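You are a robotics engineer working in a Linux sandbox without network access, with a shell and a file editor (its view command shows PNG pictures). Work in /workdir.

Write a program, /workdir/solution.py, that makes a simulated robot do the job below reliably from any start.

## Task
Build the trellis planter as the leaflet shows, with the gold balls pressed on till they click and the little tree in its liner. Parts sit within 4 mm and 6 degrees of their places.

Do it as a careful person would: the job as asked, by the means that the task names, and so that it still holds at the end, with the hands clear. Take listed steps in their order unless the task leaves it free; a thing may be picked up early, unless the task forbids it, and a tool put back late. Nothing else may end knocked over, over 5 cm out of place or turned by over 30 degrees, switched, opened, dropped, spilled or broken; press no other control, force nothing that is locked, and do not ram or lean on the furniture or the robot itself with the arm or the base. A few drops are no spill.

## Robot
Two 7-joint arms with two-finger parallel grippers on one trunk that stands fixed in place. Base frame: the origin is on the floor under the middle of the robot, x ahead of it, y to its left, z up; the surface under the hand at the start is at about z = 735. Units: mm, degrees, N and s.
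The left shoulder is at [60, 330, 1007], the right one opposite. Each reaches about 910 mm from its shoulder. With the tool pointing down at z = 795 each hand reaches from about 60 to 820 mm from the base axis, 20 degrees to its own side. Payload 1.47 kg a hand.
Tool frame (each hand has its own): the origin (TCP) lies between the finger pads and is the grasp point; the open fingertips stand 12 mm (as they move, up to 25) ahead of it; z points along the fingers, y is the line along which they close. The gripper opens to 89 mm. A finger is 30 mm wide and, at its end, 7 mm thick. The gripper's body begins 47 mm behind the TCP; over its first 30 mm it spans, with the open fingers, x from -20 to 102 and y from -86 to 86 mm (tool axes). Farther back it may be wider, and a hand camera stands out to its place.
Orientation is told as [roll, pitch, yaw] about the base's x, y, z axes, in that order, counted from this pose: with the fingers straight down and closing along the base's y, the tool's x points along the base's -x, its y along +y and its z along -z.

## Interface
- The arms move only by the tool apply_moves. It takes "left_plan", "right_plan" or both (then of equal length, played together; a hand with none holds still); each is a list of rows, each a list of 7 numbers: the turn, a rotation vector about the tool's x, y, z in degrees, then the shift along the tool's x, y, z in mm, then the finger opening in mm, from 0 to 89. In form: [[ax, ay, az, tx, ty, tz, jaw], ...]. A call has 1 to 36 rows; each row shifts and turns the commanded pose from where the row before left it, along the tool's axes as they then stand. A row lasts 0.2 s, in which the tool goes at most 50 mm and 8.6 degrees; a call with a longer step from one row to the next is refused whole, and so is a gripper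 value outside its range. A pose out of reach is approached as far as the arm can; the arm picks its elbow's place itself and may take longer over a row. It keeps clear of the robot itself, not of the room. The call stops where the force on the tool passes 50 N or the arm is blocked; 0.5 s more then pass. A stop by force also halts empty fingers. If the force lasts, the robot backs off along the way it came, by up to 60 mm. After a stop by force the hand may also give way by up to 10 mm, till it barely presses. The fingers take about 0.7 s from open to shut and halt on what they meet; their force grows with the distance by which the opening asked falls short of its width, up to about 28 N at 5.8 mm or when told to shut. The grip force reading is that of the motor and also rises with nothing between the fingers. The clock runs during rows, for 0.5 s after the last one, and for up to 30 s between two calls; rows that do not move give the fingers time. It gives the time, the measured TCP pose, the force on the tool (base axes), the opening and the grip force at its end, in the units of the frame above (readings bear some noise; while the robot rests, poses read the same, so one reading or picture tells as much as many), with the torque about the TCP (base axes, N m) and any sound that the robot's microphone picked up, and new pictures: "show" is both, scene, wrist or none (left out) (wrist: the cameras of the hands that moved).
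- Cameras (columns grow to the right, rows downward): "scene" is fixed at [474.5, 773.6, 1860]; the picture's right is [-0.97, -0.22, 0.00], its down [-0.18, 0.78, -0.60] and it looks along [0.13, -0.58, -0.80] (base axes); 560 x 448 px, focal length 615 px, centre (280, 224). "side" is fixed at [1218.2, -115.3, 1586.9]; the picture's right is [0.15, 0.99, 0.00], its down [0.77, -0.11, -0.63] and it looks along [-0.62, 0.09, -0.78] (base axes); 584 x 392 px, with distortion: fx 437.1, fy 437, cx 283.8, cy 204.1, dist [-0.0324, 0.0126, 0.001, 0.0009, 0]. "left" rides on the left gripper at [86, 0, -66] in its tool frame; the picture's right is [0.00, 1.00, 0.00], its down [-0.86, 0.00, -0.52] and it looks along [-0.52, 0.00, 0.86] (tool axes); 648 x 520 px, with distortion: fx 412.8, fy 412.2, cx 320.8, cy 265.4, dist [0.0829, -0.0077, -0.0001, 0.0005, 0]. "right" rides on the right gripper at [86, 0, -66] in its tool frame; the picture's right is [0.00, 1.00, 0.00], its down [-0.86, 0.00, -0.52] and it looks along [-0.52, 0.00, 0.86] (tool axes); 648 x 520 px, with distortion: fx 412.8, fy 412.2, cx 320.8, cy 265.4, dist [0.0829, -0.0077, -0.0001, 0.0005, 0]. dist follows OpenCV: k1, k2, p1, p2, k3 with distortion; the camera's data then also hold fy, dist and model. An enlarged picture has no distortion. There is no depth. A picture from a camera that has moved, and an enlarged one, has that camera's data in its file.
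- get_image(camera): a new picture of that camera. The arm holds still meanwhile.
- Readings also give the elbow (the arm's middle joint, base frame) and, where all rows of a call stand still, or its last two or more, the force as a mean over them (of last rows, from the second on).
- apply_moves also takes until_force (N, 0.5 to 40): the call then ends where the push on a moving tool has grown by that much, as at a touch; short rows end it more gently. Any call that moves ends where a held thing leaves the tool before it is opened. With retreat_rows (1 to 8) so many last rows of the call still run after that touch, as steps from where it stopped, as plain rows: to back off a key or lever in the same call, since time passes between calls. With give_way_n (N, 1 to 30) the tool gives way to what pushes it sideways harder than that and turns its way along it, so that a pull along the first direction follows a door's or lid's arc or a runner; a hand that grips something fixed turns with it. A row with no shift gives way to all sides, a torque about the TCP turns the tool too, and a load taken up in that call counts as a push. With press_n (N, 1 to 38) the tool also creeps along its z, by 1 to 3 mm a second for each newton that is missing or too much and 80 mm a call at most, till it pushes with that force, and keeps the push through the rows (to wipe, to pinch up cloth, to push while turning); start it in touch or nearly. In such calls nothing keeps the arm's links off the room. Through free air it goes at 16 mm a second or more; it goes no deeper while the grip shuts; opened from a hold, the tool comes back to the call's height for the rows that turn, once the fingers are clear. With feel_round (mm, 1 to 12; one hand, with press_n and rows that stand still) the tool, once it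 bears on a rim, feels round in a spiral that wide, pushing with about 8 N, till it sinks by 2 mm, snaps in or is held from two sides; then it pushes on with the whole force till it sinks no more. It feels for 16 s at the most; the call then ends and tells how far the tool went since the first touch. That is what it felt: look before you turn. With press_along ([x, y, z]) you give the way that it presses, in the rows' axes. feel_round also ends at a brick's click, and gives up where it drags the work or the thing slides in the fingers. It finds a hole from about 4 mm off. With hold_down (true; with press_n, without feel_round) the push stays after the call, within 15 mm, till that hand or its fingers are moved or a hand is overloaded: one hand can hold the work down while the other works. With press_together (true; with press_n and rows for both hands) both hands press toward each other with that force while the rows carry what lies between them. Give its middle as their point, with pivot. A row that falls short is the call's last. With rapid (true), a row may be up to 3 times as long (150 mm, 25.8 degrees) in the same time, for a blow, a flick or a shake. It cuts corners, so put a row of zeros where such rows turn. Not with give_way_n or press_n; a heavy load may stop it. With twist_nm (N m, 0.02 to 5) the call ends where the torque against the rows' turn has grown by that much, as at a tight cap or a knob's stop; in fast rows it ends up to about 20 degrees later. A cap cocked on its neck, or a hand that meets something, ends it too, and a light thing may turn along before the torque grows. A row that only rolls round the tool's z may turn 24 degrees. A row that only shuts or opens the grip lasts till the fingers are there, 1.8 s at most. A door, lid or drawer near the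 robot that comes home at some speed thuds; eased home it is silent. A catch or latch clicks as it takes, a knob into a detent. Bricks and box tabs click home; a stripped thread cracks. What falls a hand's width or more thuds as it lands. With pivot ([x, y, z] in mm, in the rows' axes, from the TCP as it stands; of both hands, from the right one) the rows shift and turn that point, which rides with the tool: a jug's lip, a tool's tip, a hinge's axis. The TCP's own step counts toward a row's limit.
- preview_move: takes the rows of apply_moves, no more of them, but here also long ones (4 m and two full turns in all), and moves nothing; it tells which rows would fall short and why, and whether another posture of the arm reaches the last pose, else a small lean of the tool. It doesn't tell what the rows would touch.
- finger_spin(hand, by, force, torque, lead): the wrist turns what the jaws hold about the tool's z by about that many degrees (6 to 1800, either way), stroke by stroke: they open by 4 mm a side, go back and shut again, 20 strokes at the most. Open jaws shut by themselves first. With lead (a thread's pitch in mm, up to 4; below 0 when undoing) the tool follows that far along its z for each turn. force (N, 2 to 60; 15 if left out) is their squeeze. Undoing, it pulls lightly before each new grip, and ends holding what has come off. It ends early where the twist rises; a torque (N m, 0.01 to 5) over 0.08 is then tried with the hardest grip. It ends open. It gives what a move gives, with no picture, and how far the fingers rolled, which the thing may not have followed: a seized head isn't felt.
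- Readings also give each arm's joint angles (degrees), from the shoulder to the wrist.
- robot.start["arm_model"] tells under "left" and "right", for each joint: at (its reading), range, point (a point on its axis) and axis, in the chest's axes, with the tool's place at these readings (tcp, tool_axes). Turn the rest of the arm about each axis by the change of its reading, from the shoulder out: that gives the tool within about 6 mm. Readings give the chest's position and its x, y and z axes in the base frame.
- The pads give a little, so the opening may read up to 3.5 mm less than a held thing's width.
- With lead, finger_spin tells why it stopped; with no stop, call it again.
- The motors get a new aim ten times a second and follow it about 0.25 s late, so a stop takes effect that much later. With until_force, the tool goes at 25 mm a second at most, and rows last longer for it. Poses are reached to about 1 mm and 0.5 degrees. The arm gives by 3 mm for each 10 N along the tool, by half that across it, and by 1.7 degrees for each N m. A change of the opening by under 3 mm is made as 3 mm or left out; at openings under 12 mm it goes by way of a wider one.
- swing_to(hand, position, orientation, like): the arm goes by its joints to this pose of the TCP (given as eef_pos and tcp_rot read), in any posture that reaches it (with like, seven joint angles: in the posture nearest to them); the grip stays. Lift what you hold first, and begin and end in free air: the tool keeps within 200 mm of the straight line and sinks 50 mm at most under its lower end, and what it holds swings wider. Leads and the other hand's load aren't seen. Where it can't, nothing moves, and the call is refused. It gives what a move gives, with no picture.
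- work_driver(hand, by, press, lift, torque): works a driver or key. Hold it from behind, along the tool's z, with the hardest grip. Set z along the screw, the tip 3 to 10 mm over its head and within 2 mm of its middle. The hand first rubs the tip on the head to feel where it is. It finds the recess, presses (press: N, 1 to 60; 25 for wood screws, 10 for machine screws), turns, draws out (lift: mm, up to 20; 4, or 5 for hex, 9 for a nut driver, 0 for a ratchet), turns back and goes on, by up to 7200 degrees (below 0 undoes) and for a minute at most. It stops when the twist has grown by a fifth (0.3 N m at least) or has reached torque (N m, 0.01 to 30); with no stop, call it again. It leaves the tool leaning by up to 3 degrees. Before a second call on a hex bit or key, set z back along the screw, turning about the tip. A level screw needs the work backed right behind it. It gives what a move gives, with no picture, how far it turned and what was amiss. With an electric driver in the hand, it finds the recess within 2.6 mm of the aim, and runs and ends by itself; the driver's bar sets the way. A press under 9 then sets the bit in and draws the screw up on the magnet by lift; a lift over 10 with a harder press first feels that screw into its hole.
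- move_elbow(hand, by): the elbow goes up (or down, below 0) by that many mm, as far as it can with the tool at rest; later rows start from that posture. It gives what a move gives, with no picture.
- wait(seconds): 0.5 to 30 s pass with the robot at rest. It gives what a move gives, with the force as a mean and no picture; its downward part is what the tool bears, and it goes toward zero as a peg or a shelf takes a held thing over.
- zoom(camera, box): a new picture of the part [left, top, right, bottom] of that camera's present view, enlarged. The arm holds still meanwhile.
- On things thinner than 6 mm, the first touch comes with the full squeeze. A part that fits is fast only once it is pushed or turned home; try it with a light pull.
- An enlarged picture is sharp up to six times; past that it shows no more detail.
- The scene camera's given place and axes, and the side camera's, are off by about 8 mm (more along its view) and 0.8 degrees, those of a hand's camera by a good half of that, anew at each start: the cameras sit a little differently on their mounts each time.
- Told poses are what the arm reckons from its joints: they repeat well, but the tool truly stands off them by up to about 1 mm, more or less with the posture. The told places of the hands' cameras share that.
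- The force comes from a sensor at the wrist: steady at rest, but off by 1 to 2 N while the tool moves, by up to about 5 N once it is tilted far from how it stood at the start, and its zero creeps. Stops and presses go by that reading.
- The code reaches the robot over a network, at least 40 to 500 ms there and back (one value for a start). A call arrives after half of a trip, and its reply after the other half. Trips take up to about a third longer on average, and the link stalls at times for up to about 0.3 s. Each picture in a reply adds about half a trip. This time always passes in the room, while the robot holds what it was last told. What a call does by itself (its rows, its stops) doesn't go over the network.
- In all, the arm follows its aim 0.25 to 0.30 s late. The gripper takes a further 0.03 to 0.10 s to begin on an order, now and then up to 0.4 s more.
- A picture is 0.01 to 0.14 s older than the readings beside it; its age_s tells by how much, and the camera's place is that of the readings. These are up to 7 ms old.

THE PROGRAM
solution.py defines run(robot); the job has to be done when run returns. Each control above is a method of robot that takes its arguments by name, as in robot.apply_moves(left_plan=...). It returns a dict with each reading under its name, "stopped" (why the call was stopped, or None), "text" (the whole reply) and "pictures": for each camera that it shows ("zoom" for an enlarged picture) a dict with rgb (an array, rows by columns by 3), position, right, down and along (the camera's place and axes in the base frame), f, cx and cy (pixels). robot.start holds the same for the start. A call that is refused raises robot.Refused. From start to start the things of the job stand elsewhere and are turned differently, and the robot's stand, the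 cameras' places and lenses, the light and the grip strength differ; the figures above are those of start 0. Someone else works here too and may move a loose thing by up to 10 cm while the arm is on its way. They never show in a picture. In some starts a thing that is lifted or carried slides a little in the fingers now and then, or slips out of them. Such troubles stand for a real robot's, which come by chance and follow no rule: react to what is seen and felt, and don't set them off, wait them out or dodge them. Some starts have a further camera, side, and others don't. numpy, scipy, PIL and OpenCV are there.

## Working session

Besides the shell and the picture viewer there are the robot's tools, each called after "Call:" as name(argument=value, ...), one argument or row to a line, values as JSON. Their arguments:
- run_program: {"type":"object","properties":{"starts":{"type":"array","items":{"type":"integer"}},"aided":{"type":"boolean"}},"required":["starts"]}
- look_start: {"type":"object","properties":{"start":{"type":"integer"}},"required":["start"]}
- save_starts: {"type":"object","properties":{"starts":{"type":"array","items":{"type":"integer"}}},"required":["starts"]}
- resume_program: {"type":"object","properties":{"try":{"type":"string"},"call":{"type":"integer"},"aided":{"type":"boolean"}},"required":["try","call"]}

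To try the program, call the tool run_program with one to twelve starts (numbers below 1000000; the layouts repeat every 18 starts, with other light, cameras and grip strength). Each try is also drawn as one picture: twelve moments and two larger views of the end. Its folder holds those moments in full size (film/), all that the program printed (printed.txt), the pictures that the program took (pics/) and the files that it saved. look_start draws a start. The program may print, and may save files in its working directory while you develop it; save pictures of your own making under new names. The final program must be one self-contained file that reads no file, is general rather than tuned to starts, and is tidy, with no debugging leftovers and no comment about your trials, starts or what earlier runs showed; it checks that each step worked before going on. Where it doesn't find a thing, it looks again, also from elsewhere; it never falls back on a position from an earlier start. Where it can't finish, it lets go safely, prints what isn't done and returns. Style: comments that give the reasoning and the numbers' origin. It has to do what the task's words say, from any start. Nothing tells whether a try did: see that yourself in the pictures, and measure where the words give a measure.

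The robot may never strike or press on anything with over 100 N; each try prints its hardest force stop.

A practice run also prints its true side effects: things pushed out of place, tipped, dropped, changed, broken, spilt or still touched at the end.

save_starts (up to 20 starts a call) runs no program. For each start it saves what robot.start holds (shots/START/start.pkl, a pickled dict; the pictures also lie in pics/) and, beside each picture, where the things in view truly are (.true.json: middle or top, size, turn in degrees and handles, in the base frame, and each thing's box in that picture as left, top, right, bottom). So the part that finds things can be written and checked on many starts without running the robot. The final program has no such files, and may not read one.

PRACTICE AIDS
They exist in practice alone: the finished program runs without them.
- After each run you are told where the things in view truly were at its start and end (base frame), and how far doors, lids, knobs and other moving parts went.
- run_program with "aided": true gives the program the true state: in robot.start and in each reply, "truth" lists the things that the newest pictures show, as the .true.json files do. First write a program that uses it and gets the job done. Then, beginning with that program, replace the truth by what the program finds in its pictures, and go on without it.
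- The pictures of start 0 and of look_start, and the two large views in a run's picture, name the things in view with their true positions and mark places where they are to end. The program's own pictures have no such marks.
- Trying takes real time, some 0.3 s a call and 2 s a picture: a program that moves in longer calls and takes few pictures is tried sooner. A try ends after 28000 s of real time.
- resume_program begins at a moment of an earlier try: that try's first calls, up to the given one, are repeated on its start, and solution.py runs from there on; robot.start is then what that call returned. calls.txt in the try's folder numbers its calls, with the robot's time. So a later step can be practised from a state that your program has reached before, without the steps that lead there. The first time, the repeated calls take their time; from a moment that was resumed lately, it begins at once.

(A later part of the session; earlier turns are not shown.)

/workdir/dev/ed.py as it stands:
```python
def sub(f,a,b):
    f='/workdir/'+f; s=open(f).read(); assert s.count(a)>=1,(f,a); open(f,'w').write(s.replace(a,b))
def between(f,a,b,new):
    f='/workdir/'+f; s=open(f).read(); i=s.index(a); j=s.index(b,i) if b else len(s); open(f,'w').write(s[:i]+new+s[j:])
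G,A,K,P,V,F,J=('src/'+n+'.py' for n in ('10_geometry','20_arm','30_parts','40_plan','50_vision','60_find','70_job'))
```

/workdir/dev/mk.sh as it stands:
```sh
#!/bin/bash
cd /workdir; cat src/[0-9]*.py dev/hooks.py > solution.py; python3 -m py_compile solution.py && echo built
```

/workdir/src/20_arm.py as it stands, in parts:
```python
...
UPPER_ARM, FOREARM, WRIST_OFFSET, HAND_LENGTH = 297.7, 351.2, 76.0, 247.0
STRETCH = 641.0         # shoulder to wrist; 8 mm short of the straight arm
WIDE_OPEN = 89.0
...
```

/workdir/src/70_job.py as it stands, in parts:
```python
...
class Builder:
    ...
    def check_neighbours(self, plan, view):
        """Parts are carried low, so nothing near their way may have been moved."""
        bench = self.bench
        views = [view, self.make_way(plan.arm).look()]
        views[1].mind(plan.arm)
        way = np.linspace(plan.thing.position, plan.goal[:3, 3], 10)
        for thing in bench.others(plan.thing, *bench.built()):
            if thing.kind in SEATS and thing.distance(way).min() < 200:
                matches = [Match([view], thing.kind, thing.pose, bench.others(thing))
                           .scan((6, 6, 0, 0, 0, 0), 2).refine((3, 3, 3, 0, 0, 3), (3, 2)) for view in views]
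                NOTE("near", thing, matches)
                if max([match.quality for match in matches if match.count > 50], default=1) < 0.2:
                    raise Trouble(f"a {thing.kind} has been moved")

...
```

```bash
cd /workdir && cat src/60_find.py dev/hooks.py dev/drops.py
```

```text
# --------------------------------------------------------------------------
# Finding things on the table
# --------------------------------------------------------------------------

CELL = 2.5
FIELD = np.stack(np.meshgrid(np.arange(420, 1000, CELL), np.arange(-740, 740, CELL),
                             indexing="ij"), -1)       # all of the table that the arms can reach
COLOUR = {"ball": "gold", "liner": "zinc", "tree": "green"}     # the rest is painted sage
SAGE = np.array([-0.11, 0, -0.25])      # its usual log ratios to green


# How each kind can rest: its pose over the support, the height of a telling cross-section,
# and the turn about the vertical after which it looks the same.
RESTS = {
    "base": [(pose((0, 0, BASE_THICK)), BASE_THICK - 1, 90)],
    "tree": [(pose(), POT_TOP - 10, 1), (LYING["tree"], POT_RADIUS, 360)],
    "liner": [(pose(), LINER_TOP - 2, 1)],
    "rim": [(pose((0, 0, 14)), 20, 90), (pose(), 7, 90)],     # on its rack, or off it
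    "panel": [(pose(), PANEL_TOP - 4, 180)],
    "post": [(pose(), POST_TOP - 12, 90)],
    "ball": [(pose(), BALL_MIDDLE, 1), (LYING["ball"], BALL_RADIUS, 360)],
}


def at_height(plane, z):
    return np.dstack([plane, np.full(plane.shape[:2], z)])


def colour_slice(views, colour, z):
    """For each cell of the table at height z: how much of the colour the views show there.

    Only what really is at that height shows in all of them at the same cell.
    """
    total = sum(sample(view.colour(colour), view.project(at_height(FIELD, z))) for view in views)
    return (total[..., 0] / np.maximum(total[..., 1], 2)) ** 2


def candidates(bench, views, kind, support, rest, height, period):
    """Rough poses where the colour has the shape of the part's cross-section, the best first."""
    patch = np.stack(np.meshgrid(*[np.arange(-60, 61) * CELL] * 2, indexing="ij"), -1)
    colours = colour_slice(views, COLOUR.get(kind, "sage"), support + height)
    yaws, scores = np.arange(0, period, 10), []
    for yaw in yaws:
        inside = Thing(kind, spin(yaw) @ rest).distance(at_height(patch, height)) < 0.3
        around = ndimage.binary_dilation(inside, iterations=5) & ~inside
        scores.append(cv2.filter2D(colours, -1, inside / inside.sum() - around / around.sum()))
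    best = np.max(scores, 0)
    peaks = zip(*np.nonzero((best == ndimage.maximum_filter(best, 15)) & (best > 0.1)
                            & (FIELD[..., 0] > bench.front)))
    for i, j in sorted(peaks, key=lambda cell: -best[cell]):
        yaw = yaws[np.argmax([score[i, j] for score in scores])]
        T = pose((*FIELD[i, j], support), (0, 0, yaw)) @ rest
        if not bench.occupied(kind, T):
            yield T


def locate(views, kind, guess, others):
    """The fit of a thing that is known to within about 10 mm and 10 degrees."""
    middle = middle_of(kind, guess)
    match = Match([view for view in views if view.sees(middle[None])[0]], kind, guess,
                  others, pose(middle, (0, 0, heading(guess[:3, 1]) - 90)))
    if kind == "panel":     # it may lean in its slot, or stand on top of a rack
        match.scan((4, 10, 8, 9, 0, 5), (2, 2, 8, 3, 1, 5)).scan((4, 6, 12, 4, 0, 0), 2)
        return match.refine((8, 8, 8, 4, 1, 8))
    match.scan((6, 6, 10, 0, 0, 6), (2, 2, 5, 1, 1, 6))
    if kind == "ball":      # only its small neck tells which way it lies
        match.scan((1.5, 1.5, 0, 0, 0, 60), (1.5, 1.5, 1, 1, 1, 10))
    return match.refine((8, 8, 8, 1, 1, 8), (6, 4, 3, 2, 2))


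def accept(bench, matches, least):
    """Add the best of these fits to the bench, as far as such things are missing."""
    for match in sorted(matches, key=lambda match: -match.quality):
        kind, T = match.kind, match.pose
        lowest = min(carry(T, part_spheres(kind)[:, :3]), key=lambda point: point[2])
        ok = (match.quality > least and bench.missing(kind) and not bench.occupied(kind, T)
              and lowest[2] > bench.support(lowest) - 2
              # What one picture alone shows may be at any distance.
              and match.count > 1.3 * max(len(view.visible_edges(kind, T, ())) for view in match.views))
        DEBUG(kind, ok, match.quality, T, match.count)
        if ok:
            bench.add(kind, T)


def resting_fits(bench, views, kind, support):
    """Fits for things of a kind that rest in a usual way at about that height."""
    for way in RESTS[kind]:
        for guess in itertools.islice(candidates(bench, views, kind, support, *way), bench.missing(kind) + 6):
            guess = shifted(guess, UP * (bench.support(middle_of(kind, guess)) - support))
            rack = [Thing(f"{kind} rack", guess)] if kind in ("post", "panel") else []     # it may hide the foot
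            match = locate(views, kind, guess, bench.others() + rack)
            middle = middle_of(kind, match.pose)
            # A lying ball looks much like a standing one, but its middle is 9 mm lower.
            afloat = middle[2] - middle_of(kind, way[0])[2] - bench.support(middle)
            match.quality -= 0.2 * (kind == "ball" and abs(afloat) > 4.5)
            yield match


def unexplained(bench, views, kind):
    """Points above the table, and how surely each has the part's colour without being a known thing."""
    colour = COLOUR.get(kind, "sage")
    alike = [thing for thing in bench.things if thing.kind in RESTS and COLOUR.get(thing.kind, "sage") == colour]
    middle = bench.all("board")[0].position
    axes = [np.arange(low, high, 2 * CELL) for low, high in ((-240, 220), (-500, 500), (-BOARD_THICK, 170))]
    points = np.stack(np.meshgrid(*axes, indexing="ij"), -1) + middle
    total = sum(sample(cv2.GaussianBlur(view.colour(colour, alike), (0, 0), 2),
                       view.project(points.reshape(len(points), -1, 3))) for view in views)
    # Where no view is clear, as among the walls of the planter, it may or may not be.
    volume = ((total[..., 0] + 0.3) / (total[..., 1] + 0.6)).reshape(points.shape[:3]) ** 3
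    return points, volume - 0.7 * ndimage.gaussian_filter(volume, (6, 6, 0))    # broad patches are no parts


def strewn_poses(bench, views, kind):
    """Rough poses for a part that lies any way: random ones, shaken till they fill the colour."""
    points, volume = unexplained(bench, views, kind)
    middle = middle_of(kind, np.eye(4))
    body = part_spheres(kind)[:, :3] - middle
    if kind == "panel":     # only its frame has the colour
        body = body[np.abs(body).max(1) > 40]
    random, count = np.random.default_rng(0), 400

    def filled(places, turns):
        cells = (body @ turns.as_matrix().transpose(0, 2, 1) + places[:, None] - points[0, 0, 0]) / (2 * CELL)
        return ndimage.map_coordinates(volume, cells.T, order=1).mean(0)

    weights = volume.clip(0).ravel().astype(float) ** 3
    places = points.reshape(-1, 3)[random.choice(len(weights), count, p=weights / weights.sum())]
    turns = Rotation.from_quat(random.normal(size=(count, 4)))
    places -= turns.apply(random.choice(body, count))
    scores = filled(places, turns)
    for size in np.geomspace(20, 1.5, 300):
        new_places = places + random.normal(0, size / 2, (count, 3))
        new_turns = Rotation.from_rotvec(random.normal(0, size, (count, 3)), degrees=True) * turns
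        new_scores = filled(new_places, new_turns)
        better = (new_scores > scores)[:, None]
        places, scores = np.where(better, new_places, places), np.maximum(scores, new_scores)
        turns = Rotation.from_quat(np.where(better, new_turns.as_quat(), turns.as_quat()))
    clouds = []
    for i in np.argsort(-scores):
        cloud = turns[i].apply(body) + places[i]
        if all(np.linalg.norm(cloud[:, None] - other, axis=2).min(1).max() > 20 for other in clouds):
            clouds.append(cloud)
            yield pose(places[i], turns[i].as_rotvec(degrees=True)) @ pose(-middle)


def free_fit(views, kind, guess, others, steps):
    """The fit of a thing that may be off in all six ways, searched in ever finer steps."""
    middle = middle_of(kind, guess)
    match = Match([view for view in views if view.sees(middle[None])[0]], kind, guess, others,
                  shifted(guess, middle - guess[:3, 3]))
    for step in steps:
        if kind == "post":      # which may be rolled any way
            match.scan((step, step, 0, step, step, 45), (step, step, 1, step, step, 15))
        match.scan((3 * step,) * 3 + (0,) * 3, step).scan((0,) * 3 + (3 * step,) * 3, step)
        match.refine((10,) * 6, (5, 3)).scan((0, 0, 24, 0, 0, 0), 1.5)
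    return match.refine((10,) * 6)


def strewn_fits(bench, views, kind):
    """Fits for parts that have fallen and lie on or against other things."""
    for rough in itertools.islice(strewn_poses(bench, views, kind), 7 + bench.missing(kind)):
        DEBUG("rough " + kind, False, 0, rough)
        found = free_fit(views, kind, rough, bench.others(), (5, 3, 2)).pose
        for turn in QUARTERS if kind in ("panel", "ball") else HALVES:  # its ends look much alike
            match = free_fit(views, kind, tumbled(kind, found, turn), bench.others(), ())
            # In doubt, a part is taken to be right side up. Any gold speck fits a ball a little.
            match.quality -= 0.04 * (1 - match.pose[2, 2]) + 0.15 * (kind == "ball")
            yield match


def take_stock(bench, views):
    """Find all parts that are not accounted for: on table or board, on the base, else anywhere."""
    kinds, doubtful = [kind for kind in RESTS if kind in SEATS], []
    for support in (bench.table + 7, bench.base.position[2]):
        for kind in filter(bench.missing, kinds):
            matches = list(resting_fits(bench, views, kind, support))
            accept(bench, matches, 0.55 if kind == "ball" else 0.62)
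            doubtful += matches
    for kind in filter(bench.missing, kinds):
        doubtful += strewn_fits(bench, views, kind)
    accept(bench, doubtful, 0.53)


def DEBUG(*a): pass


def calibrate(arm, views, guess):
    """Find the camera's true mount and its colour cast from views of the base. Returns the base's pose.

    The told mount is several mm off, and the sockets leave half a millimetre.
    """
    marks = np.array([(k * x, k * y, 0) for x, y in CORNERS for k in (0.8, BASE_HALF / CORNER)])
    seen = []
    for view in views:
        if view.sees(carry(guess, marks)).mean() > 0.7:
            match = Match([view], "base", guess).scan((21, 21, 12, 0, 0, 0), (3, 3, 6, 1, 1, 1))
            if match.refine((20, 20, 20, 2, 2, 5), (10, 6, 3, 2, 2)).quality > 0.7:
                seen.append((view, view.project(carry(match.pose, marks))))
    if len(seen) < 2:
        raise Trouble(f"the {arm.name} hand did not see enough of the base")

    def unpack(x):
        return CAMERA @ pose(x[:3], x[3:6]), levelled(guess) @ pose(x[6:9], (0, 0, x[9]))

    def misfit(x):
        camera, base = unpack(x)
        errors = [(view.project(carry(base, marks), view.tool @ camera) - pixels).ravel()
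                  for view, pixels in seen]
        # The last terms hold what the views leave open near the told mount.
        return np.concatenate(errors + [x[:3] / 8, x[3:6]])

    result = optimize.least_squares(misfit, np.zeros(10))
    DEBUG("cal", len(seen), result)
    arm.camera, base = unpack(result.x)
    paint = np.vstack([sample(view.logs, view.project(carry(base, marks / 2))[None])[0] for view, _ in seen])
    arm.cast = np.median(paint - paint[:, 1:2], axis=0) - SAGE
    return base




import pickle as _pk, time as _tm, traceback as _tb
np.set_printoptions(precision=1,suppress=True,linewidth=260)
_F=open('log.txt','w'); _T0=_tm.time()
def _log(*a): print(*a,file=_F,flush=True)
class Spy:
    def __init__(s,robot):
        s.r=robot; s.start=robot.start; s.Refused=robot.Refused; s.n=0; s.truth=robot.start.get('truth') or []; s.time=0; s.prev=[]
    def __getattr__(s,name):
        def call(**kw):
            s.n+=1
            if s.n>1000 or _tm.time()-_T0>2800: raise SystemError('dev cap')
            try: o=getattr(s.r,name)(**kw)
            except s.r.Refused as e:
                _log(s.n,name,'REFUSED',e); raise
            if o.get('pictures'): s.prev=s.truth; s.truth=o.get('truth') or []
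            h=kw.get('hand') or ('left' if 'left_plan' in kw else 'right' if 'right_plan' in kw else None)
            if h and 'time_s' in o:
                s.time=o['time_s']
                op=' '.join(f'{k[:5]}={v}' for k,v in kw.items() if k in('until_force','press_n','feel_round'))
                _log(str(s.n),name[:2],h[0],'%.0f'%o['time_s'],len(kw.get(h+'_plan',[])),op,*[str(x).replace(',','') for x in (o[h+'_eef_pos'],o[h+'_tcp_rot'],'F',o[h+'_contact_force'],'w',o[h+'_width'],o[h+'_finger_force'],'q',np.round(o[h+'_joint angles']).astype(int).tolist())],(o['stopped'] or '').replace("the force on the tool changed by as much as was asked; the commanded pose now lies on the row's line, as far along as the tool got",'TOUCH'),o.get('heard') or '')
            elif o.get('heard'): _log(s.n,name,o['heard'])
            return o
        return call
_H={'post':68,'panel':49,'rim':4.5,'liner':60,'tree':108,'ball':16.5,'base':-11}
_vi=View.__init__
def _init(s,picture,arm):
    _vi(s,picture,arm); s.raw=picture; s.rd={k:v for k,v in arm.readings.items() if k.startswith(('left_','right_'))}; s.n=_S.n; s.truth=_S.truth
View.__init__=_init
def _pack(v): return dict(pic={**v.raw,'rgb':cv2.imencode('.jpg',v.raw['rgb'],[1,97,cv2.IMWRITE_JPEG_SAMPLING_FACTOR,cv2.IMWRITE_JPEG_SAMPLING_FACTOR_444])[1]},rd=v.rd,hand=v.arm.name,told=v.told,n=v.n,truth=v.truth)
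def _save(tag,views,**kw):
    _pk.dump(dict(views=[_pack(v) for v in views],things=[(t.kind,t.pose,t.seat) for t in _B.bench.things],arms={a.name:(a.camera,a.bias,a.cast) for a in _B.arms},**kw),open(f'{_S.n:04d}_{tag}.pkl','wb'))
def _vs(kind,T,views):
    c=carry(T,(0,0,_H[kind])); tr=[t for v in views for t in v.truth if kind in t['name']]
    if not tr: return ''
    t=min(tr,key=lambda t:length(t['centre']-c)); return 'vs %s tilt %.1f/%s'%(c-t['centre'],angle(T[:3,2],UP),t.get('tilt'))
def DEBUG(kind,ok,q,T=None,n=0):
    if kind=='cal': _log('CAL n',ok,'rms %.2f'%q.fun.std(),q.x[:3],q.x[3:6]*10)
    elif ok or q>.5: _log('FIND',kind,ok,'q %.2f n %d'%(q,n),T[:3,3],'tilt %.0f'%angle(T[:3,2],UP))
_ts=take_stock
def take_stock(bench,views):
    _save('stock',views); t=_tm.time(); _ts(bench,views)
    _log('STOCK %.0fs'%(_tm.time()-t),'missing',[k for k in SEATS if bench.missing(k)])
    for x in bench.things:
        if x.kind in SEATS and x.seat is None: _log('  HAVE',x.kind,x.position,_vs(x.kind,x.pose,views))
    for t in {(t['name'],tuple(t['centre']),t.get('tilt')) for v in views for t in v.truth if 'centre' in t}:
        k=next((k for k in SEATS if k in t[0] and 'rack' not in t[0]),None)
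        if k and not any(length(carry(x.pose,(0,0,_H[k]))-t[1])<6 for x in bench.all(k)): _log('  UNFOUND',*t)
_bi=Builder.__init__
def _binit(s,robot):
    global _B
    _B=s; _bi(s,robot)
Builder.__init__=_binit
def NOTE(tag,a=None,b=None):
    if tag=='plan': _log('PLAN',a.thing.kind,a.arm.name,a.thing.position,'tilt %.0f'%a.thing.tilt,'->',a.goal[:3,3],'seat' if a.place.is_seat else 'STOP tilt %.0f'%angle(a.goal[:3,2],UP),'slant %.0f/%.0f d%.0f cost %.1f'%(slant(a.pick),slant(a.goal@a.grip.pose),a.grip.depth,a.cost),'nudge %.0f'%length(turn_between(a.grip.nudge,np.eye(4))))
    elif tag=='near': _log('  NEAR',a.kind,a.position[:2],*['q %.2f n %d'%(m.quality,m.count) for m in b])
    elif tag=='watch': _log('  watch q %.2f n %d'%(a.quality,a.count),a.change[:3])
    elif isinstance(a,Match):
        _log(' ',tag.upper(),a.kind,'q %.2f n %d'%(a.quality,a.count),a.change,_vs(a.kind,a.pose,b))
        _save(tag+'_'+a.kind,b,kind=a.kind,guess=a.guess,frame=a.frame,pose=a.pose,others=[(t.kind,t.pose) for t in a.others])
    elif tag=='trouble': _log('TROUBLE',_S.n,a); print('   at call',_S.n)
    else: _log(' ',tag.upper(),a,np.round(b,1) if b is not None else '')
_run=run
def run(robot):
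    global _S
    _S=Spy(robot)
    try: _run(_S)
    except Exception as e:
        _log(_tb.format_exc()); print('CRASH',repr(e)[:150])

# practice: let go of chosen parts on their way
_TREES=[(760,-327),(667,-64),(648,-339),(718,-385),(693,-364),(640,-136),(779,-430),(735,-342),(743,-411),(685,-317),(794,-154),(644,-338),(684,-240),(652,-350),(690,-342),(723,-393),(643,-285),(721,-287)]
_LINERS=[(660,-194),(792,-85),(705,-164),(672,-185),(834,-167),(814,-130),(697,-266),(701,-160),(685,-244),(750,-159),(666,-101),(801,-266),(738,-62),(797,-269),(734,-160),(707,-210),(788,-152),(671,-56)]
_D=dict(left=None,moves={},plan={})
_prep=Builder.prepare
def _prepare(s):
    _prep(s); t,l=s.bench.all('tree')[0].position[:2],s.bench.all('liner')[0].position[:2]
    n=int(np.argmin([length(t-a)+length(l-b) for a,b in zip(_TREES,_LINERS)])); _D['plan']=DROPS.get(n,{}); _log('LAYOUT',n,_D['plan'])
    _D['rng']=np.random.default_rng(int(abs(s.robot.start['left_eef_pos'][0])*10))
Builder.prepare=_prepare
_mv=Builder.move
def _move(s,plan):
    k=plan.thing.kind; _D['left']=None
    if plan.place.is_seat and plan.thing.tilt<20:
        i=_D['moves'][k]=_D['moves'].get(k,-1)+1
        if i in _D['plan'].get(k,()): _D['left']=int(_D['rng'].integers(4,38))
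    try: _mv(s,plan)
    finally: _D['left']=None
Builder.move=_move
_pl=Arm.play
def _play(s,rows,**o):
    if _D['left'] is not None and _B.carrying and _B.carrying.arm is s:
        if _D['left']<len(rows):
            n=_D['left']; _D['left']=None; _log('DROP')
            s.readings.update(s.robot.apply_moves(**{s.name+'_plan':[[*r,0 if i<n else min(s.width+8,89)] for i,r in enumerate((rows+[STILL]*4)[:n+4])]}))
            s.jaw=min(s.width,89); _B.carrying=None; raise Slipped('practice drop')
        _D['left']-=len(rows)
    return _pl(s,rows,**o)
Arm.play=_play
_fa=Builder.fit_all
def _fit(s,kind):
    ks=list(SEATS)
    if _D['plan'] and ks.index(kind)>max(map(ks.index,_D['plan'])): return
    try: _fa(s,kind)
    except Trouble as e:
        if not(_D['plan'] and SKIP) or kind in('post','rim','liner'): raise
        _log('SKIP',e); print('SKIP',e); s.clear_hands()
Builder.fit_all=_fit
```

```bash
cd /workdir/dev && python3 - <<'E'
from ed import *
sub(A,'STRETCH = 641.0         # shoulder to wrist; 8 mm short of the straight arm','STRETCH = 643.0         # shoulder to wrist; 6 mm short of the straight arm')
sub(J,'default=1) < 0.2:','default=1) < 0.33:')
E
cd /workdir && dev/mk.sh
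```

```text
built
```

Call:
run_program(
  starts=[48,49,50,51,52,53,54,55,56,57,58,59],
  aided=true,
)

```text
start 48: the program ran to its end; ended at 939 s after 495 calls; force stops 0; side effects: none; picture: runs/013_start48/film.png
truly, at the start (base frame, mm): grooved post middle [560.0, -82.0, 813.0], turned -90.0 degrees; grooved post middle [560.0, -134.0, 813.0], turned -90.0 degrees; grooved post middle [560.0, -186.0, 813.0], turned -90.0 degrees; grooved post middle [560.0, -238.0, 813.0], turned -90.0 degrees; trellis panel middle [625.0, 370.0, 794.0], turned -90.0 degrees; trellis panel middle [683.0, 370.0, 794.0], turned -90.0 degrees; trellis panel middle [741.0, 370.0, 794.0], turned -90.0 degrees; trellis panel middle [799.0, 370.0, 794.0], turned -90.0 degrees; planter rim middle [794.0, 90.0, 763.0], turned -90.0 degrees; zinc liner middle [738.0, -62.0, 805.0], turned 167.0 degrees; silk box tree middle [684.0, -240.0, 853.0], turned -5.0 degrees; ball finial middle [585.0, 386.0, 761.0], turned -128.0 degrees; ball finial middle [566.0, 195.0, 761.0], turned 147.0 degrees; ball finial middle [709.0, 258.0, 761.0], turned 32.0 degrees; ball finial middle [607.0, -55.0, 761.0], turned -10.0 degrees; planter base middle [615.0, 90.0, 756.0], turned -90.0 degrees
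truly, at the end (base frame, mm): grooved post middle [673.0, 148.0, 819.0], turned -90.0 degrees; grooved post middle [673.0, 32.0, 819.0], turned -91.0 degrees; grooved post middle [557.0, 32.0, 819.0], turned 0.0 degrees; grooved post middle [557.0, 148.0, 819.0], turned -90.0 degrees; trellis panel middle [616.0, 31.0, 816.0], turned 0.0 degrees; trellis panel middle [616.0, 148.0, 816.0], turned 0.0 degrees; trellis panel middle [557.0, 90.0, 816.0], turned -90.0 degrees; trellis panel middle [674.0, 90.0, 816.0], turned 90.0 degrees; planter rim middle [616.0, 90.0, 871.0], turned 180.0 degrees; zinc liner middle [615.0, 90.0, 827.0], turned -163.0 degrees; silk box tree middle [615.0, 91.0, 880.0], turned -80.0 degrees; ball finial middle [557.0, 32.0, 893.0], turned 84.0 degrees; ball finial middle [673.0, 32.0, 893.0], turned -60.0 degrees; ball finial middle [557.0, 148.0, 893.0], turned -177.0 degrees; ball finial middle [673.0, 148.0, 893.0], turned -130.0 degrees
The planter is built.

start 49: the program ran to its end; ended at 1237 s after 678 calls; force stops 0; side effects: none; picture: runs/013_start49/film.png
truly, at the start (base frame, mm): grooved post middle [560.0, -182.0, 813.0], turned -90.0 degrees; grooved post middle [560.0, -234.0, 813.0], turned -90.0 degrees; grooved post middle [560.0, -286.0, 813.0], turned -90.0 degrees; grooved post middle [560.0, -338.0, 813.0], turned -90.0 degrees; trellis panel middle [625.0, 270.0, 794.0], turned -90.0 degrees; trellis panel middle [683.0, 270.0, 794.0], turned -90.0 degrees; trellis panel middle [741.0, 270.0, 794.0], turned -90.0 degrees; trellis panel middle [799.0, 270.0, 794.0], turned -90.0 degrees; planter rim middle [794.0, -10.0, 763.0], turned -90.0 degrees; zinc liner middle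 [797.0, -269.0, 805.0], turned -52.0 degrees; silk box tree middle [652.0, -350.0, 853.0], turned -58.0 degrees; ball finial middle [524.0, 341.0, 761.0], turned 150.0 degrees; ball finial middle [604.0, 368.0, 746.0], turned -178.0 degrees; ball finial middle [598.0, 182.0, 761.0], turned 36.0 degrees; ball finial middle [663.0, 168.0, 761.0], turned -89.0 degrees; planter base middle [615.0, -10.0, 756.0], turned -90.0 degrees
truly, at the end (base frame, mm): grooved post middle [557.0, 48.0, 819.0], turned 0.0 degrees; grooved post middle [557.0, -68.0, 819.0], turned -91.0 degrees; grooved post middle [673.0, -68.0, 819.0], turned -90.0 degrees; grooved post middle [673.0, 48.0, 819.0], turned 0.0 degrees; trellis panel middle [557.0, -10.0, 816.0], turned -90.0 degrees; trellis panel middle [616.0, 48.0, 816.0], turned 0.0 degrees; trellis panel middle [616.0, -69.0, 816.0], turned 0.0 degrees; trellis panel middle [674.0, -11.0, 816.0], turned -90.0 degrees; planter rim middle [616.0, -10.0, 871.0], turned -90.0 degrees; zinc liner middle [797.0, -269.0, 805.0], turned -52.0 degrees; silk box tree middle [652.0, -350.0, 853.0], turned -58.0 degrees; ball finial middle [557.0, 48.0, 893.0], turned 59.0 degrees; ball finial middle [673.0, 48.0, 893.0], turned 39.0 degrees; ball finial middle [637.0, 189.0, 756.0], turned 106.0 degrees; ball finial middle [557.0, -68.0, 893.0], turned -164.0 degrees
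   at call 345
Looking again, as the part slipped out of the fingers.
   at call 474
Looking again, as neither hand can take a ball from where it is.
   at call 518
Looking again, as neither hand can take a ball from where it is.
   at call 558
Looking again, as neither hand can take a ball from where it is.
   at call 598
Looking again, as neither hand can take a ball from where it is.
   at call 638
Looking again, as neither hand can take a ball from where it is.
   at call 678
Stopping, as neither hand can take a ball from where it is.
Not done: 1 x ball not built in, 1 x liner not built in, 1 x tree not built in.

start 50: the program ran to its end; ended at 1134 s after 640 calls; force stops 0; side effects: none; picture: runs/013_start50/film.png
truly, at the start (base frame, mm): grooved post middle [560.0, -182.0, 813.0], turned -90.0 degrees; grooved post middle [560.0, -234.0, 813.0], turned -90.0 degrees; grooved post middle [560.0, -286.0, 813.0], turned -90.0 degrees; grooved post middle [560.0, -338.0, 813.0], turned -90.0 degrees; trellis panel middle [625.0, 270.0, 794.0], turned -90.0 degrees; trellis panel middle [683.0, 270.0, 794.0], turned -90.0 degrees; trellis panel middle [741.0, 270.0, 794.0], turned -90.0 degrees; trellis panel middle [799.0, 270.0, 794.0], turned -90.0 degrees; planter rim middle [794.0, -10.0, 763.0], turned -90.0 degrees; zinc liner middle [734.0, -160.0, 805.0], turned -66.0 degrees; silk box tree middle [690.0, -342.0, 853.0], turned -178.0 degrees; ball finial middle [709.0, 154.0, 761.0], turned 87.0 degrees; ball finial middle [835.0, 227.0, 761.0], turned -70.0 degrees; ball finial middle [621.0, 442.0, 746.0], turned 148.0 degrees; ball finial middle [573.0, 347.0, 761.0], turned 108.0 degrees; planter base middle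 [615.0, -10.0, 756.0], turned -90.0 degrees
truly, at the end (base frame, mm): grooved post middle [557.0, -68.0, 819.0], turned -90.0 degrees; grooved post middle [557.0, 48.0, 819.0], turned 0.0 degrees; grooved post middle [674.0, 48.0, 819.0], turned 180.0 degrees; grooved post middle [673.0, -68.0, 819.0], turned -90.0 degrees; trellis panel middle [616.0, 48.0, 816.0], turned 0.0 degrees; trellis panel middle [558.0, -10.0, 816.0], turned -90.0 degrees; trellis panel middle [616.0, -68.0, 816.0], turned 0.0 degrees; trellis panel middle [674.0, -10.0, 816.0], turned -90.0 degrees; planter rim middle [616.0, -11.0, 871.0], turned 180.0 degrees; zinc liner middle [614.0, -9.0, 827.0], turned -6.0 degrees; silk box tree middle [615.0, -10.0, 880.0], turned 106.0 degrees; ball finial middle [557.0, -68.0, 893.0], turned 71.0 degrees; ball finial middle [674.0, 48.0, 893.0], turned -102.0 degrees; ball finial middle [673.0, -68.0, 893.0], turned -19.0 degrees; ball finial middle [557.0, 48.0, 893.0], turned -27.0 degrees
The planter is built.

start 51: the program ran to its end; ended at 1040 s after 510 calls; force stops 0; side effects: none; picture: runs/013_start51/film.png
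truly, at the start (base frame, mm): grooved post middle [560.0, -232.0, 813.0], turned -90.0 degrees; grooved post middle [560.0, -284.0, 813.0], turned -90.0 degrees; grooved post middle [560.0, -336.0, 813.0], turned -90.0 degrees; grooved post middle [560.0, -388.0, 813.0], turned -90.0 degrees; trellis panel middle [625.0, 220.0, 794.0], turned -90.0 degrees; trellis panel middle [683.0, 220.0, 794.0], turned -90.0 degrees; trellis panel middle [741.0, 220.0, 794.0], turned -90.0 degrees; trellis panel middle [799.0, 220.0, 794.0], turned -90.0 degrees; planter rim middle [794.0, -60.0, 763.0], turned -90.0 degrees; zinc liner middle [707.0, -210.0, 805.0], turned 49.0 degrees; silk box tree middle [723.0, -393.0, 853.0], turned 96.0 degrees; ball finial middle [548.0, 383.0, 746.0], turned -148.0 degrees; ball finial middle [589.0, 90.0, 761.0], turned 178.0 degrees; ball finial middle [664.0, 75.0, 761.0], turned -55.0 degrees; ball finial middle [512.0, 138.0, 751.0], turned -12.0 degrees; serviette middle [731.0, 747.0, 751.0], its own corners [[751.0, 822.0, 736.0], [805.0, 701.0, 736.0], [763.0, 646.0, 736.0], [659.0, 794.0, 736.0]], 25% lying open
truly, at the end (base frame, mm): grooved post middle [557.0, -118.0, 819.0], turned -90.0 degrees; grooved post middle [674.0, -2.0, 819.0], turned 0.0 degrees; grooved post middle [674.0, -118.0, 819.0], turned -90.0 degrees; grooved post middle [557.0, -2.0, 819.0], turned 0.0 degrees; trellis panel middle [616.0, -2.0, 816.0], turned 0.0 degrees; trellis panel middle [558.0, -60.0, 816.0], turned -90.0 degrees; trellis panel middle [616.0, -119.0, 816.0], turned 180.0 degrees; trellis panel middle [674.0, -60.0, 816.0], turned -90.0 degrees; planter rim middle [615.0, -59.0, 871.0], turned 0.0 degrees; zinc liner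 middle [615.0, -60.0, 827.0], turned 140.0 degrees; silk box tree middle [615.0, -58.0, 880.0], turned 7.0 degrees; ball finial middle [674.0, -2.0, 893.0], turned -86.0 degrees; ball finial middle [674.0, -118.0, 893.0], turned 178.0 degrees; ball finial middle [557.0, -2.0, 893.0], turned 109.0 degrees; ball finial middle [557.0, -118.0, 893.0], turned 18.0 degrees
The planter is built.

start 52: the program ran to its end; ended at 1124 s after 556 calls; force stops 0; side effects: none; picture: runs/013_start52/film.png
truly, at the start (base frame, mm): grooved post middle [560.0, -132.0, 813.0], turned -90.0 degrees; grooved post middle [560.0, -184.0, 813.0], turned -90.0 degrees; grooved post middle [560.0, -236.0, 813.0], turned -90.0 degrees; grooved post middle [560.0, -288.0, 813.0], turned -90.0 degrees; trellis panel middle [625.0, 320.0, 794.0], turned -90.0 degrees; trellis panel middle [683.0, 320.0, 794.0], turned -90.0 degrees; trellis panel middle [741.0, 320.0, 794.0], turned -90.0 degrees; trellis panel middle [799.0, 320.0, 794.0], turned -90.0 degrees; planter rim middle [794.0, 40.0, 763.0], turned -90.0 degrees; zinc liner middle [788.0, -152.0, 805.0], turned 134.0 degrees; silk box tree middle [643.0, -285.0, 853.0], turned -128.0 degrees; ball finial middle [615.0, 176.0, 761.0], turned 103.0 degrees; ball finial middle [730.0, 200.0, 761.0], turned -98.0 degrees; ball finial middle [534.0, 141.0, 761.0], turned -95.0 degrees; ball finial middle [588.0, 280.0, 761.0], turned 177.0 degrees; planter base middle [615.0, 40.0, 756.0], turned -90.0 degrees
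truly, at the end (base frame, mm): grooved post middle [557.0, 98.0, 819.0], turned 0.0 degrees; grooved post middle [557.0, -18.0, 819.0], turned 0.0 degrees; grooved post middle [673.0, -18.0, 819.0], turned 0.0 degrees; grooved post middle [673.0, 98.0, 819.0], turned 180.0 degrees; trellis panel middle [674.0, 40.0, 816.0], turned -90.0 degrees; trellis panel middle [616.0, 97.0, 816.0], turned 0.0 degrees; trellis panel middle [557.0, 40.0, 816.0], turned -90.0 degrees; trellis panel middle [616.0, -18.0, 816.0], turned 0.0 degrees; planter rim middle [616.0, 39.0, 871.0], turned 180.0 degrees; zinc liner middle [614.0, 40.0, 827.0], turned -135.0 degrees; silk box tree middle [614.0, 40.0, 880.0], turned 128.0 degrees; ball finial middle [557.0, 98.0, 893.0], turned 148.0 degrees; ball finial middle [673.0, 98.0, 893.0], turned 23.0 degrees; ball finial middle [673.0, -18.0, 893.0], turned 12.0 degrees; ball finial middle [557.0, -18.0, 893.0], turned 103.0 degrees
   at call 484
Looking again, as the part slipped out of the fingers.
The planter is built.

start 53: the program ran to its end; ended at 1040 s after 563 calls; force stops 0; side effects: none; picture: runs/013_start53/film.png
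truly, at the start (base frame, mm): grooved post middle [560.0, -82.0, 813.0], turned -90.0 degrees; grooved post middle [560.0, -134.0, 813.0], turned -90.0 degrees; grooved post middle [560.0, -186.0, 813.0], turned -90.0 degrees; grooved post middle [560.0, -238.0, 813.0], turned -90.0 degrees; trellis panel middle [625.0, 370.0, 794.0], turned -90.0 degrees; trellis panel middle [683.0, 370.0, 794.0], turned -90.0 degrees; trellis panel middle [741.0, 370.0, 794.0], turned -90.0 degrees; trellis panel middle [799.0, 370.0, 794.0], turned -90.0 degrees; planter rim middle [794.0, 90.0, 763.0], turned -90.0 degrees; zinc liner middle [671.0, -56.0, 805.0], turned -104.0 degrees; silk box tree middle [705.0, -394.0, 775.0], turned -9.0 degrees; ball finial middle [683.0, 219.0, 761.0], turned 162.0 degrees; ball finial middle [630.0, 225.0, 761.0], turned 161.0 degrees; ball finial middle [849.0, 445.0, 761.0], turned -64.0 degrees; ball finial middle [660.0, 270.0, 761.0], turned -62.0 degrees; planter base middle [615.0, 90.0, 756.0], turned -90.0 degrees
truly, at the end (base frame, mm): grooved post middle [673.0, 148.0, 819.0], turned -90.0 degrees; grooved post middle [673.0, 32.0, 819.0], turned -90.0 degrees; grooved post middle [557.0, 32.0, 819.0], turned -1.0 degrees; grooved post middle [557.0, 148.0, 819.0], turned 0.0 degrees; trellis panel middle [616.0, 32.0, 816.0], turned 0.0 degrees; trellis panel middle [557.0, 90.0, 816.0], turned -90.0 degrees; trellis panel middle [616.0, 148.0, 816.0], turned 0.0 degrees; trellis panel middle [673.0, 90.0, 816.0], turned 90.0 degrees; planter rim middle [615.0, 90.0, 872.0], turned -90.0 degrees; zinc liner middle [616.0, 89.0, 827.0], turned -31.0 degrees; silk box tree middle [615.0, 89.0, 880.0], turned 42.0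 degrees; ball finial middle [557.0, 32.0, 893.0], turned 72.0 degrees; ball finial middle [557.0, 148.0, 893.0], turned -72.0 degrees; ball finial middle [674.0, 32.0, 893.0], turned -49.0 degrees; ball finial middle [673.0, 148.0, 893.0], turned -136.0 degrees
   at call 330
Looking again, as the ball is no longer where it was.
The planter is built.

start 54: the program ran to its end; ended at 1074 s after 546 calls; force stops 0; side effects: none; picture: runs/013_start54/film.png
truly, at the start (base frame, mm): grooved post middle [560.0, -182.0, 813.0], turned -90.0 degrees; grooved post middle [560.0, -234.0, 813.0], turned -90.0 degrees; grooved post middle [560.0, -286.0, 813.0], turned -90.0 degrees; grooved post middle [560.0, -338.0, 813.0], turned -90.0 degrees; trellis panel middle [625.0, 270.0, 794.0], turned -90.0 degrees; trellis panel middle [683.0, 270.0, 794.0], turned -90.0 degrees; trellis panel middle [741.0, 270.0, 794.0], turned -90.0 degrees; trellis panel middle [799.0, 270.0, 794.0], turned -90.0 degrees; planter rim middle [794.0, -10.0, 763.0], turned -90.0 degrees; zinc liner middle [660.0, -194.0, 805.0], turned 127.0 degrees; silk box tree middle [760.0, -327.0, 853.0], turned -78.0 degrees; ball finial middle [523.0, 337.0, 761.0], turned -166.0 degrees; ball finial middle [533.0, 143.0, 761.0], turned 107.0 degrees; ball finial middle [681.0, 132.0, 761.0], turned -64.0 degrees; ball finial middle [828.0, 94.0, 761.0], turned -58.0 degrees; serviette middle [731.0, 797.0, 751.0], its own corners [[751.0, 872.0, 736.0], [805.0, 751.0, 736.0], [763.0, 696.0, 736.0], [659.0, 844.0, 736.0]], 25% lying open
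truly, at the end (base frame, mm): grooved post middle [673.0, 48.0, 819.0], turned -89.0 degrees; grooved post middle [557.0, 48.0, 819.0], turned 0.0 degrees; grooved post middle [673.0, -68.0, 819.0], turned -90.0 degrees; grooved post middle [557.0, -68.0, 819.0], turned -90.0 degrees; trellis panel middle [557.0, -11.0, 816.0], turned -90.0 degrees; trellis panel middle [616.0, 48.0, 816.0], turned 0.0 degrees; trellis panel middle [616.0, -68.0, 816.0], turned 0.0 degrees; trellis panel middle [673.0, -11.0, 816.0], turned -91.0 degrees; planter rim middle [615.0, -10.0, 872.0], turned -90.0 degrees; zinc liner middle [615.0, -9.0, 827.0], turned -173.0 degrees; silk box tree middle [615.0, -9.0, 880.0], turned 22.0 degrees; ball finial middle [557.0, 48.0, 893.0], turned -61.0 degrees; ball finial middle [673.0, -68.0, 893.0], turned 62.0 degrees; ball finial middle [557.0, -68.0, 893.0], turned 175.0 degrees; ball finial middle [673.0, 48.0, 893.0], turned -134.0 degrees
   at call 474
Looking again, as the part slipped out of the fingers.
The planter is built.

start 55: the program ran to its end; ended at 1247 s after 574 calls; force stops 0; side effects: none; picture: runs/013_start55/film.png
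truly, at the start (base frame, mm): grooved post middle [560.0, -82.0, 813.0], turned -90.0 degrees; grooved post middle [560.0, -134.0, 813.0], turned -90.0 degrees; grooved post middle [560.0, -186.0, 813.0], turned -90.0 degrees; grooved post middle [560.0, -238.0, 813.0], turned -90.0 degrees; trellis panel middle [625.0, 370.0, 794.0], turned -90.0 degrees; trellis panel middle [683.0, 370.0, 794.0], turned -90.0 degrees; trellis panel middle [741.0, 370.0, 794.0], turned -90.0 degrees; trellis panel middle [799.0, 370.0, 794.0], turned -90.0 degrees; planter rim middle [794.0, 90.0, 763.0], turned -90.0 degrees; zinc liner middle [792.0, -85.0, 805.0], turned -47.0 degrees; silk box tree middle [667.0, -64.0, 853.0], turned 108.0 degrees; ball finial middle [680.0, 218.0, 761.0], turned -133.0 degrees; ball finial middle [720.0, 273.0, 761.0], turned 69.0 degrees; ball finial middle [663.0, 266.0, 761.0], turned 67.0 degrees; ball finial middle [764.0, 231.0, 761.0], turned -62.0 degrees; planter base middle [615.0, 90.0, 756.0], turned -90.0 degrees
truly, at the end (base frame, mm): grooved post middle [673.0, 148.0, 819.0], turned -91.0 degrees; grooved post middle [673.0, 32.0, 819.0], turned -90.0 degrees; grooved post middle [557.0, 148.0, 819.0], turned 0.0 degrees; grooved post middle [557.0, 32.0, 819.0], turned 0.0 degrees; trellis panel middle [616.0, 148.0, 816.0], turned 0.0 degrees; trellis panel middle [616.0, 32.0, 816.0], turned 0.0 degrees; trellis panel middle [557.0, 89.0, 816.0], turned -90.0 degrees; trellis panel middle [673.0, 90.0, 816.0], turned 90.0 degrees; planter rim middle [616.0, 89.0, 871.0], turned -90.0 degrees; zinc liner middle [615.0, 90.0, 827.0], turned -46.0 degrees; silk box tree middle [616.0, 91.0, 880.0], turned 78.0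 degrees; ball finial middle [557.0, 148.0, 893.0], turned 17.0 degrees; ball finial middle [557.0, 32.0, 893.0], turned -81.0 degrees; ball finial middle [673.0, 148.0, 893.0], turned 144.0 degrees; ball finial middle [673.0, 32.0, 893.0], turned 29.0 degrees
   at call 204
Looking again, as the post is not where it was put.
The planter is built.

start 56: the program ran to its end; ended at 955 s after 508 calls; force stops 0; side effects: none; picture: runs/013_start56/film.png
truly, at the start (base frame, mm): grooved post middle [560.0, -182.0, 813.0], turned -90.0 degrees; grooved post middle [560.0, -234.0, 813.0], turned -90.0 degrees; grooved post middle [560.0, -286.0, 813.0], turned -90.0 degrees; grooved post middle [560.0, -338.0, 813.0], turned -90.0 degrees; trellis panel middle [625.0, 270.0, 794.0], turned -90.0 degrees; trellis panel middle [683.0, 270.0, 794.0], turned -90.0 degrees; trellis panel middle [741.0, 270.0, 794.0], turned -90.0 degrees; trellis panel middle [799.0, 270.0, 794.0], turned -90.0 degrees; planter rim middle [794.0, -10.0, 763.0], turned -90.0 degrees; zinc liner middle [705.0, -164.0, 805.0], turned 66.0 degrees; silk box tree middle [648.0, -339.0, 853.0], turned -62.0 degrees; ball finial middle [739.0, 135.0, 761.0], turned -34.0 degrees; ball finial middle [584.0, 233.0, 761.0], turned 77.0 degrees; ball finial middle [525.0, 213.0, 761.0], turned -23.0 degrees; ball finial middle [585.0, 109.0, 761.0], turned -64.0 degrees; serviette middle [731.0, 797.0, 751.0], its own corners [[751.0, 872.0, 736.0], [805.0, 751.0, 736.0], [763.0, 696.0, 736.0], [659.0, 844.0, 736.0]], 25% lying open
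truly, at the end (base frame, mm): grooved post middle [557.0, -68.0, 819.0], turned -90.0 degrees; grooved post middle [557.0, 48.0, 819.0], turned 0.0 degrees; grooved post middle [673.0, -68.0, 819.0], turned -90.0 degrees; grooved post middle [673.0, 48.0, 819.0], turned 180.0 degrees; trellis panel middle [557.0, -10.0, 816.0], turned -90.0 degrees; trellis panel middle [616.0, 48.0, 816.0], turned 0.0 degrees; trellis panel middle [616.0, -68.0, 816.0], turned 0.0 degrees; trellis panel middle [674.0, -10.0, 816.0], turned -90.0 degrees; planter rim middle [616.0, -10.0, 871.0], turned 0.0 degrees; zinc liner middle [615.0, -10.0, 827.0], turned 156.0 degrees; silk box tree middle [616.0, -11.0, 880.0], turned -137.0 degrees; ball finial middle [673.0, 48.0, 893.0], turned 10.0 degrees; ball finial middle [557.0, 48.0, 893.0], turned -43.0 degrees; ball finial middle [557.0, -68.0, 893.0], turned -68.0 degrees; ball finial middle [673.0, -68.0, 893.0], turned 73.0 degrees
The planter is built.

start 57: the program ran to its end; ended at 1126 s after 531 calls; force stops 0; side effects: none; picture: runs/013_start57/film.png
truly, at the start (base frame, mm): grooved post middle [560.0, -182.0, 813.0], turned -90.0 degrees; grooved post middle [560.0, -234.0, 813.0], turned -90.0 degrees; grooved post middle [560.0, -286.0, 813.0], turned -90.0 degrees; grooved post middle [560.0, -338.0, 813.0], turned -90.0 degrees; trellis panel middle [625.0, 270.0, 794.0], turned -90.0 degrees; trellis panel middle [683.0, 270.0, 794.0], turned -90.0 degrees; trellis panel middle [741.0, 270.0, 794.0], turned -90.0 degrees; trellis panel middle [799.0, 270.0, 794.0], turned -90.0 degrees; planter rim middle [794.0, -10.0, 763.0], turned -90.0 degrees; zinc liner middle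 [672.0, -185.0, 805.0], turned 1.0 degrees; silk box tree middle [709.0, -493.0, 775.0], turned -5.0 degrees; ball finial middle [647.0, 189.0, 761.0], turned -28.0 degrees; ball finial middle [582.0, 184.0, 761.0], turned 161.0 degrees; ball finial middle [697.0, 118.0, 761.0], turned 74.0 degrees; ball finial middle [608.0, 129.0, 761.0], turned 69.0 degrees; serviette middle [731.0, 797.0, 751.0], its own corners [[751.0, 872.0, 736.0], [805.0, 751.0, 736.0], [763.0, 696.0, 736.0], [659.0, 844.0, 736.0]], 25% lying open
truly, at the end (base frame, mm): grooved post middle [673.0, 48.0, 819.0], turned -90.0 degrees; grooved post middle [557.0, -68.0, 819.0], turned -90.0 degrees; grooved post middle [674.0, -68.0, 819.0], turned -90.0 degrees; grooved post middle [557.0, 48.0, 819.0], turned 0.0 degrees; trellis panel middle [558.0, -10.0, 816.0], turned -90.0 degrees; trellis panel middle [616.0, 47.0, 816.0], turned 0.0 degrees; trellis panel middle [616.0, -69.0, 816.0], turned 0.0 degrees; trellis panel middle [674.0, -10.0, 816.0], turned -90.0 degrees; planter rim middle [615.0, -10.0, 871.0], turned -90.0 degrees; zinc liner middle [615.0, -10.0, 827.0], turned 45.0 degrees; silk box tree middle [614.0, -10.0, 880.0], turned 30.0 degrees; ball finial middle [557.0, 48.0, 893.0], turned 122.0 degrees; ball finial middle [557.0, -68.0, 893.0], turned 132.0 degrees; ball finial middle [673.0, 48.0, 893.0], turned 132.0 degrees; ball finial middle [674.0, -68.0, 893.0], turned 54.0 degrees
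The planter is built.

start 58: the program ran to its end; ended at 1483 s after 739 calls; force stops 0; side effects: none; picture: runs/013_start58/film.png
truly, at the start (base frame, mm): grooved post middle [560.0, -182.0, 813.0], turned -90.0 degrees; grooved post middle [560.0, -234.0, 813.0], turned -90.0 degrees; grooved post middle [560.0, -286.0, 813.0], turned -90.0 degrees; grooved post middle [560.0, -338.0, 813.0], turned -90.0 degrees; trellis panel middle [625.0, 270.0, 794.0], turned -90.0 degrees; trellis panel middle [683.0, 270.0, 794.0], turned -90.0 degrees; trellis panel middle [741.0, 270.0, 794.0], turned -90.0 degrees; trellis panel middle [799.0, 270.0, 794.0], turned -90.0 degrees; planter rim middle [794.0, -10.0, 763.0], turned -90.0 degrees; zinc liner middle [834.0, -167.0, 805.0], turned 111.0 degrees; silk box tree middle [693.0, -364.0, 853.0], turned 39.0 degrees; ball finial middle [596.0, 114.0, 761.0], turned 0.0 degrees; ball finial middle [531.0, 450.0, 746.0], turned -132.0 degrees; ball finial middle [521.0, 140.0, 761.0], turned -45.0 degrees; ball finial middle [670.0, 133.0, 761.0], turned -92.0 degrees; planter base middle [615.0, -10.0, 756.0], turned -90.0 degrees
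truly, at the end (base frame, mm): grooved post middle [557.0, -68.0, 819.0], turned -90.0 degrees; grooved post middle [673.0, 48.0, 819.0], turned -90.0 degrees; grooved post middle [673.0, -68.0, 819.0], turned -91.0 degrees; grooved post middle [557.0, 48.0, 819.0], turned 0.0 degrees; trellis panel middle [616.0, 48.0, 816.0], turned 0.0 degrees; trellis panel middle [557.0, -10.0, 816.0], turned -90.0 degrees; trellis panel middle [616.0, -68.0, 816.0], turned 0.0 degrees; trellis panel middle [674.0, -10.0, 816.0], turned -90.0 degrees; planter rim middle [615.0, -10.0, 871.0], turned 0.0 degrees; zinc liner middle [615.0, -9.0, 827.0], turned 95.0 degrees; silk box tree middle [615.0, -10.0, 880.0], turned -36.0 degrees; ball finial middle [557.0, 48.0, 893.0], turned -164.0 degrees; ball finial middle [673.0, 48.0, 893.0], turned -71.0 degrees; ball finial middle [557.0, -68.0, 893.0], turned -164.0 degrees; ball finial middle [673.0, -68.0, 893.0], turned -178.0 degrees
   at call 324
Looking again, as the part slipped out of the fingers.
   at call 536
Looking again, as the ball is no longer where it was.
The planter is built.

start 59: the program ran to its end; ended at 982 s after 503 calls; force stops 0; side effects: none; picture: runs/013_start59/film.png
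truly, at the start (base frame, mm): grooved post middle [560.0, -82.0, 813.0], turned -90.0 degrees; grooved post middle [560.0, -134.0, 813.0], turned -90.0 degrees; grooved post middle [560.0, -186.0, 813.0], turned -90.0 degrees; grooved post middle [560.0, -238.0, 813.0], turned -90.0 degrees; trellis panel middle [625.0, 370.0, 794.0], turned -90.0 degrees; trellis panel middle [683.0, 370.0, 794.0], turned -90.0 degrees; trellis panel middle [741.0, 370.0, 794.0], turned -90.0 degrees; trellis panel middle [799.0, 370.0, 794.0], turned -90.0 degrees; planter rim middle [794.0, 90.0, 763.0], turned -90.0 degrees; zinc liner middle [814.0, -130.0, 805.0], turned -90.0 degrees; silk box tree middle [640.0, -136.0, 853.0], turned -153.0 degrees; ball finial middle [640.0, 241.0, 761.0], turned 32.0 degrees; ball finial middle [578.0, 368.0, 761.0], turned -77.0 degrees; ball finial middle [655.0, 287.0, 761.0], turned 117.0 degrees; ball finial middle [526.0, 205.0, 761.0], turned -114.0 degrees; planter base middle [615.0, 90.0, 756.0], turned -90.0 degrees
truly, at the end (base frame, mm): grooved post middle [673.0, 148.0, 819.0], turned -90.0 degrees; grooved post middle [557.0, 148.0, 819.0], turned -180.0 degrees; grooved post middle [674.0, 32.0, 819.0], turned 180.0 degrees; grooved post middle [557.0, 32.0, 819.0], turned 0.0 degrees; trellis panel middle [557.0, 90.0, 816.0], turned -90.0 degrees; trellis panel middle [616.0, 148.0, 816.0], turned 0.0 degrees; trellis panel middle [616.0, 31.0, 816.0], turned 0.0 degrees; trellis panel middle [674.0, 89.0, 816.0], turned 90.0 degrees; planter rim middle [616.0, 90.0, 871.0], turned -90.0 degrees; zinc liner middle [616.0, 91.0, 827.0], turned -107.0 degrees; silk box tree middle [614.0, 90.0, 880.0], turned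 162.0 degrees; ball finial middle [557.0, 148.0, 893.0], turned -104.0 degrees; ball finial middle [557.0, 32.0, 893.0], turned -104.0 degrees; ball finial middle [673.0, 148.0, 893.0], turned -78.0 degrees; ball finial middle [674.0, 32.0, 893.0], turned 20.0 degrees
The planter is built.
```

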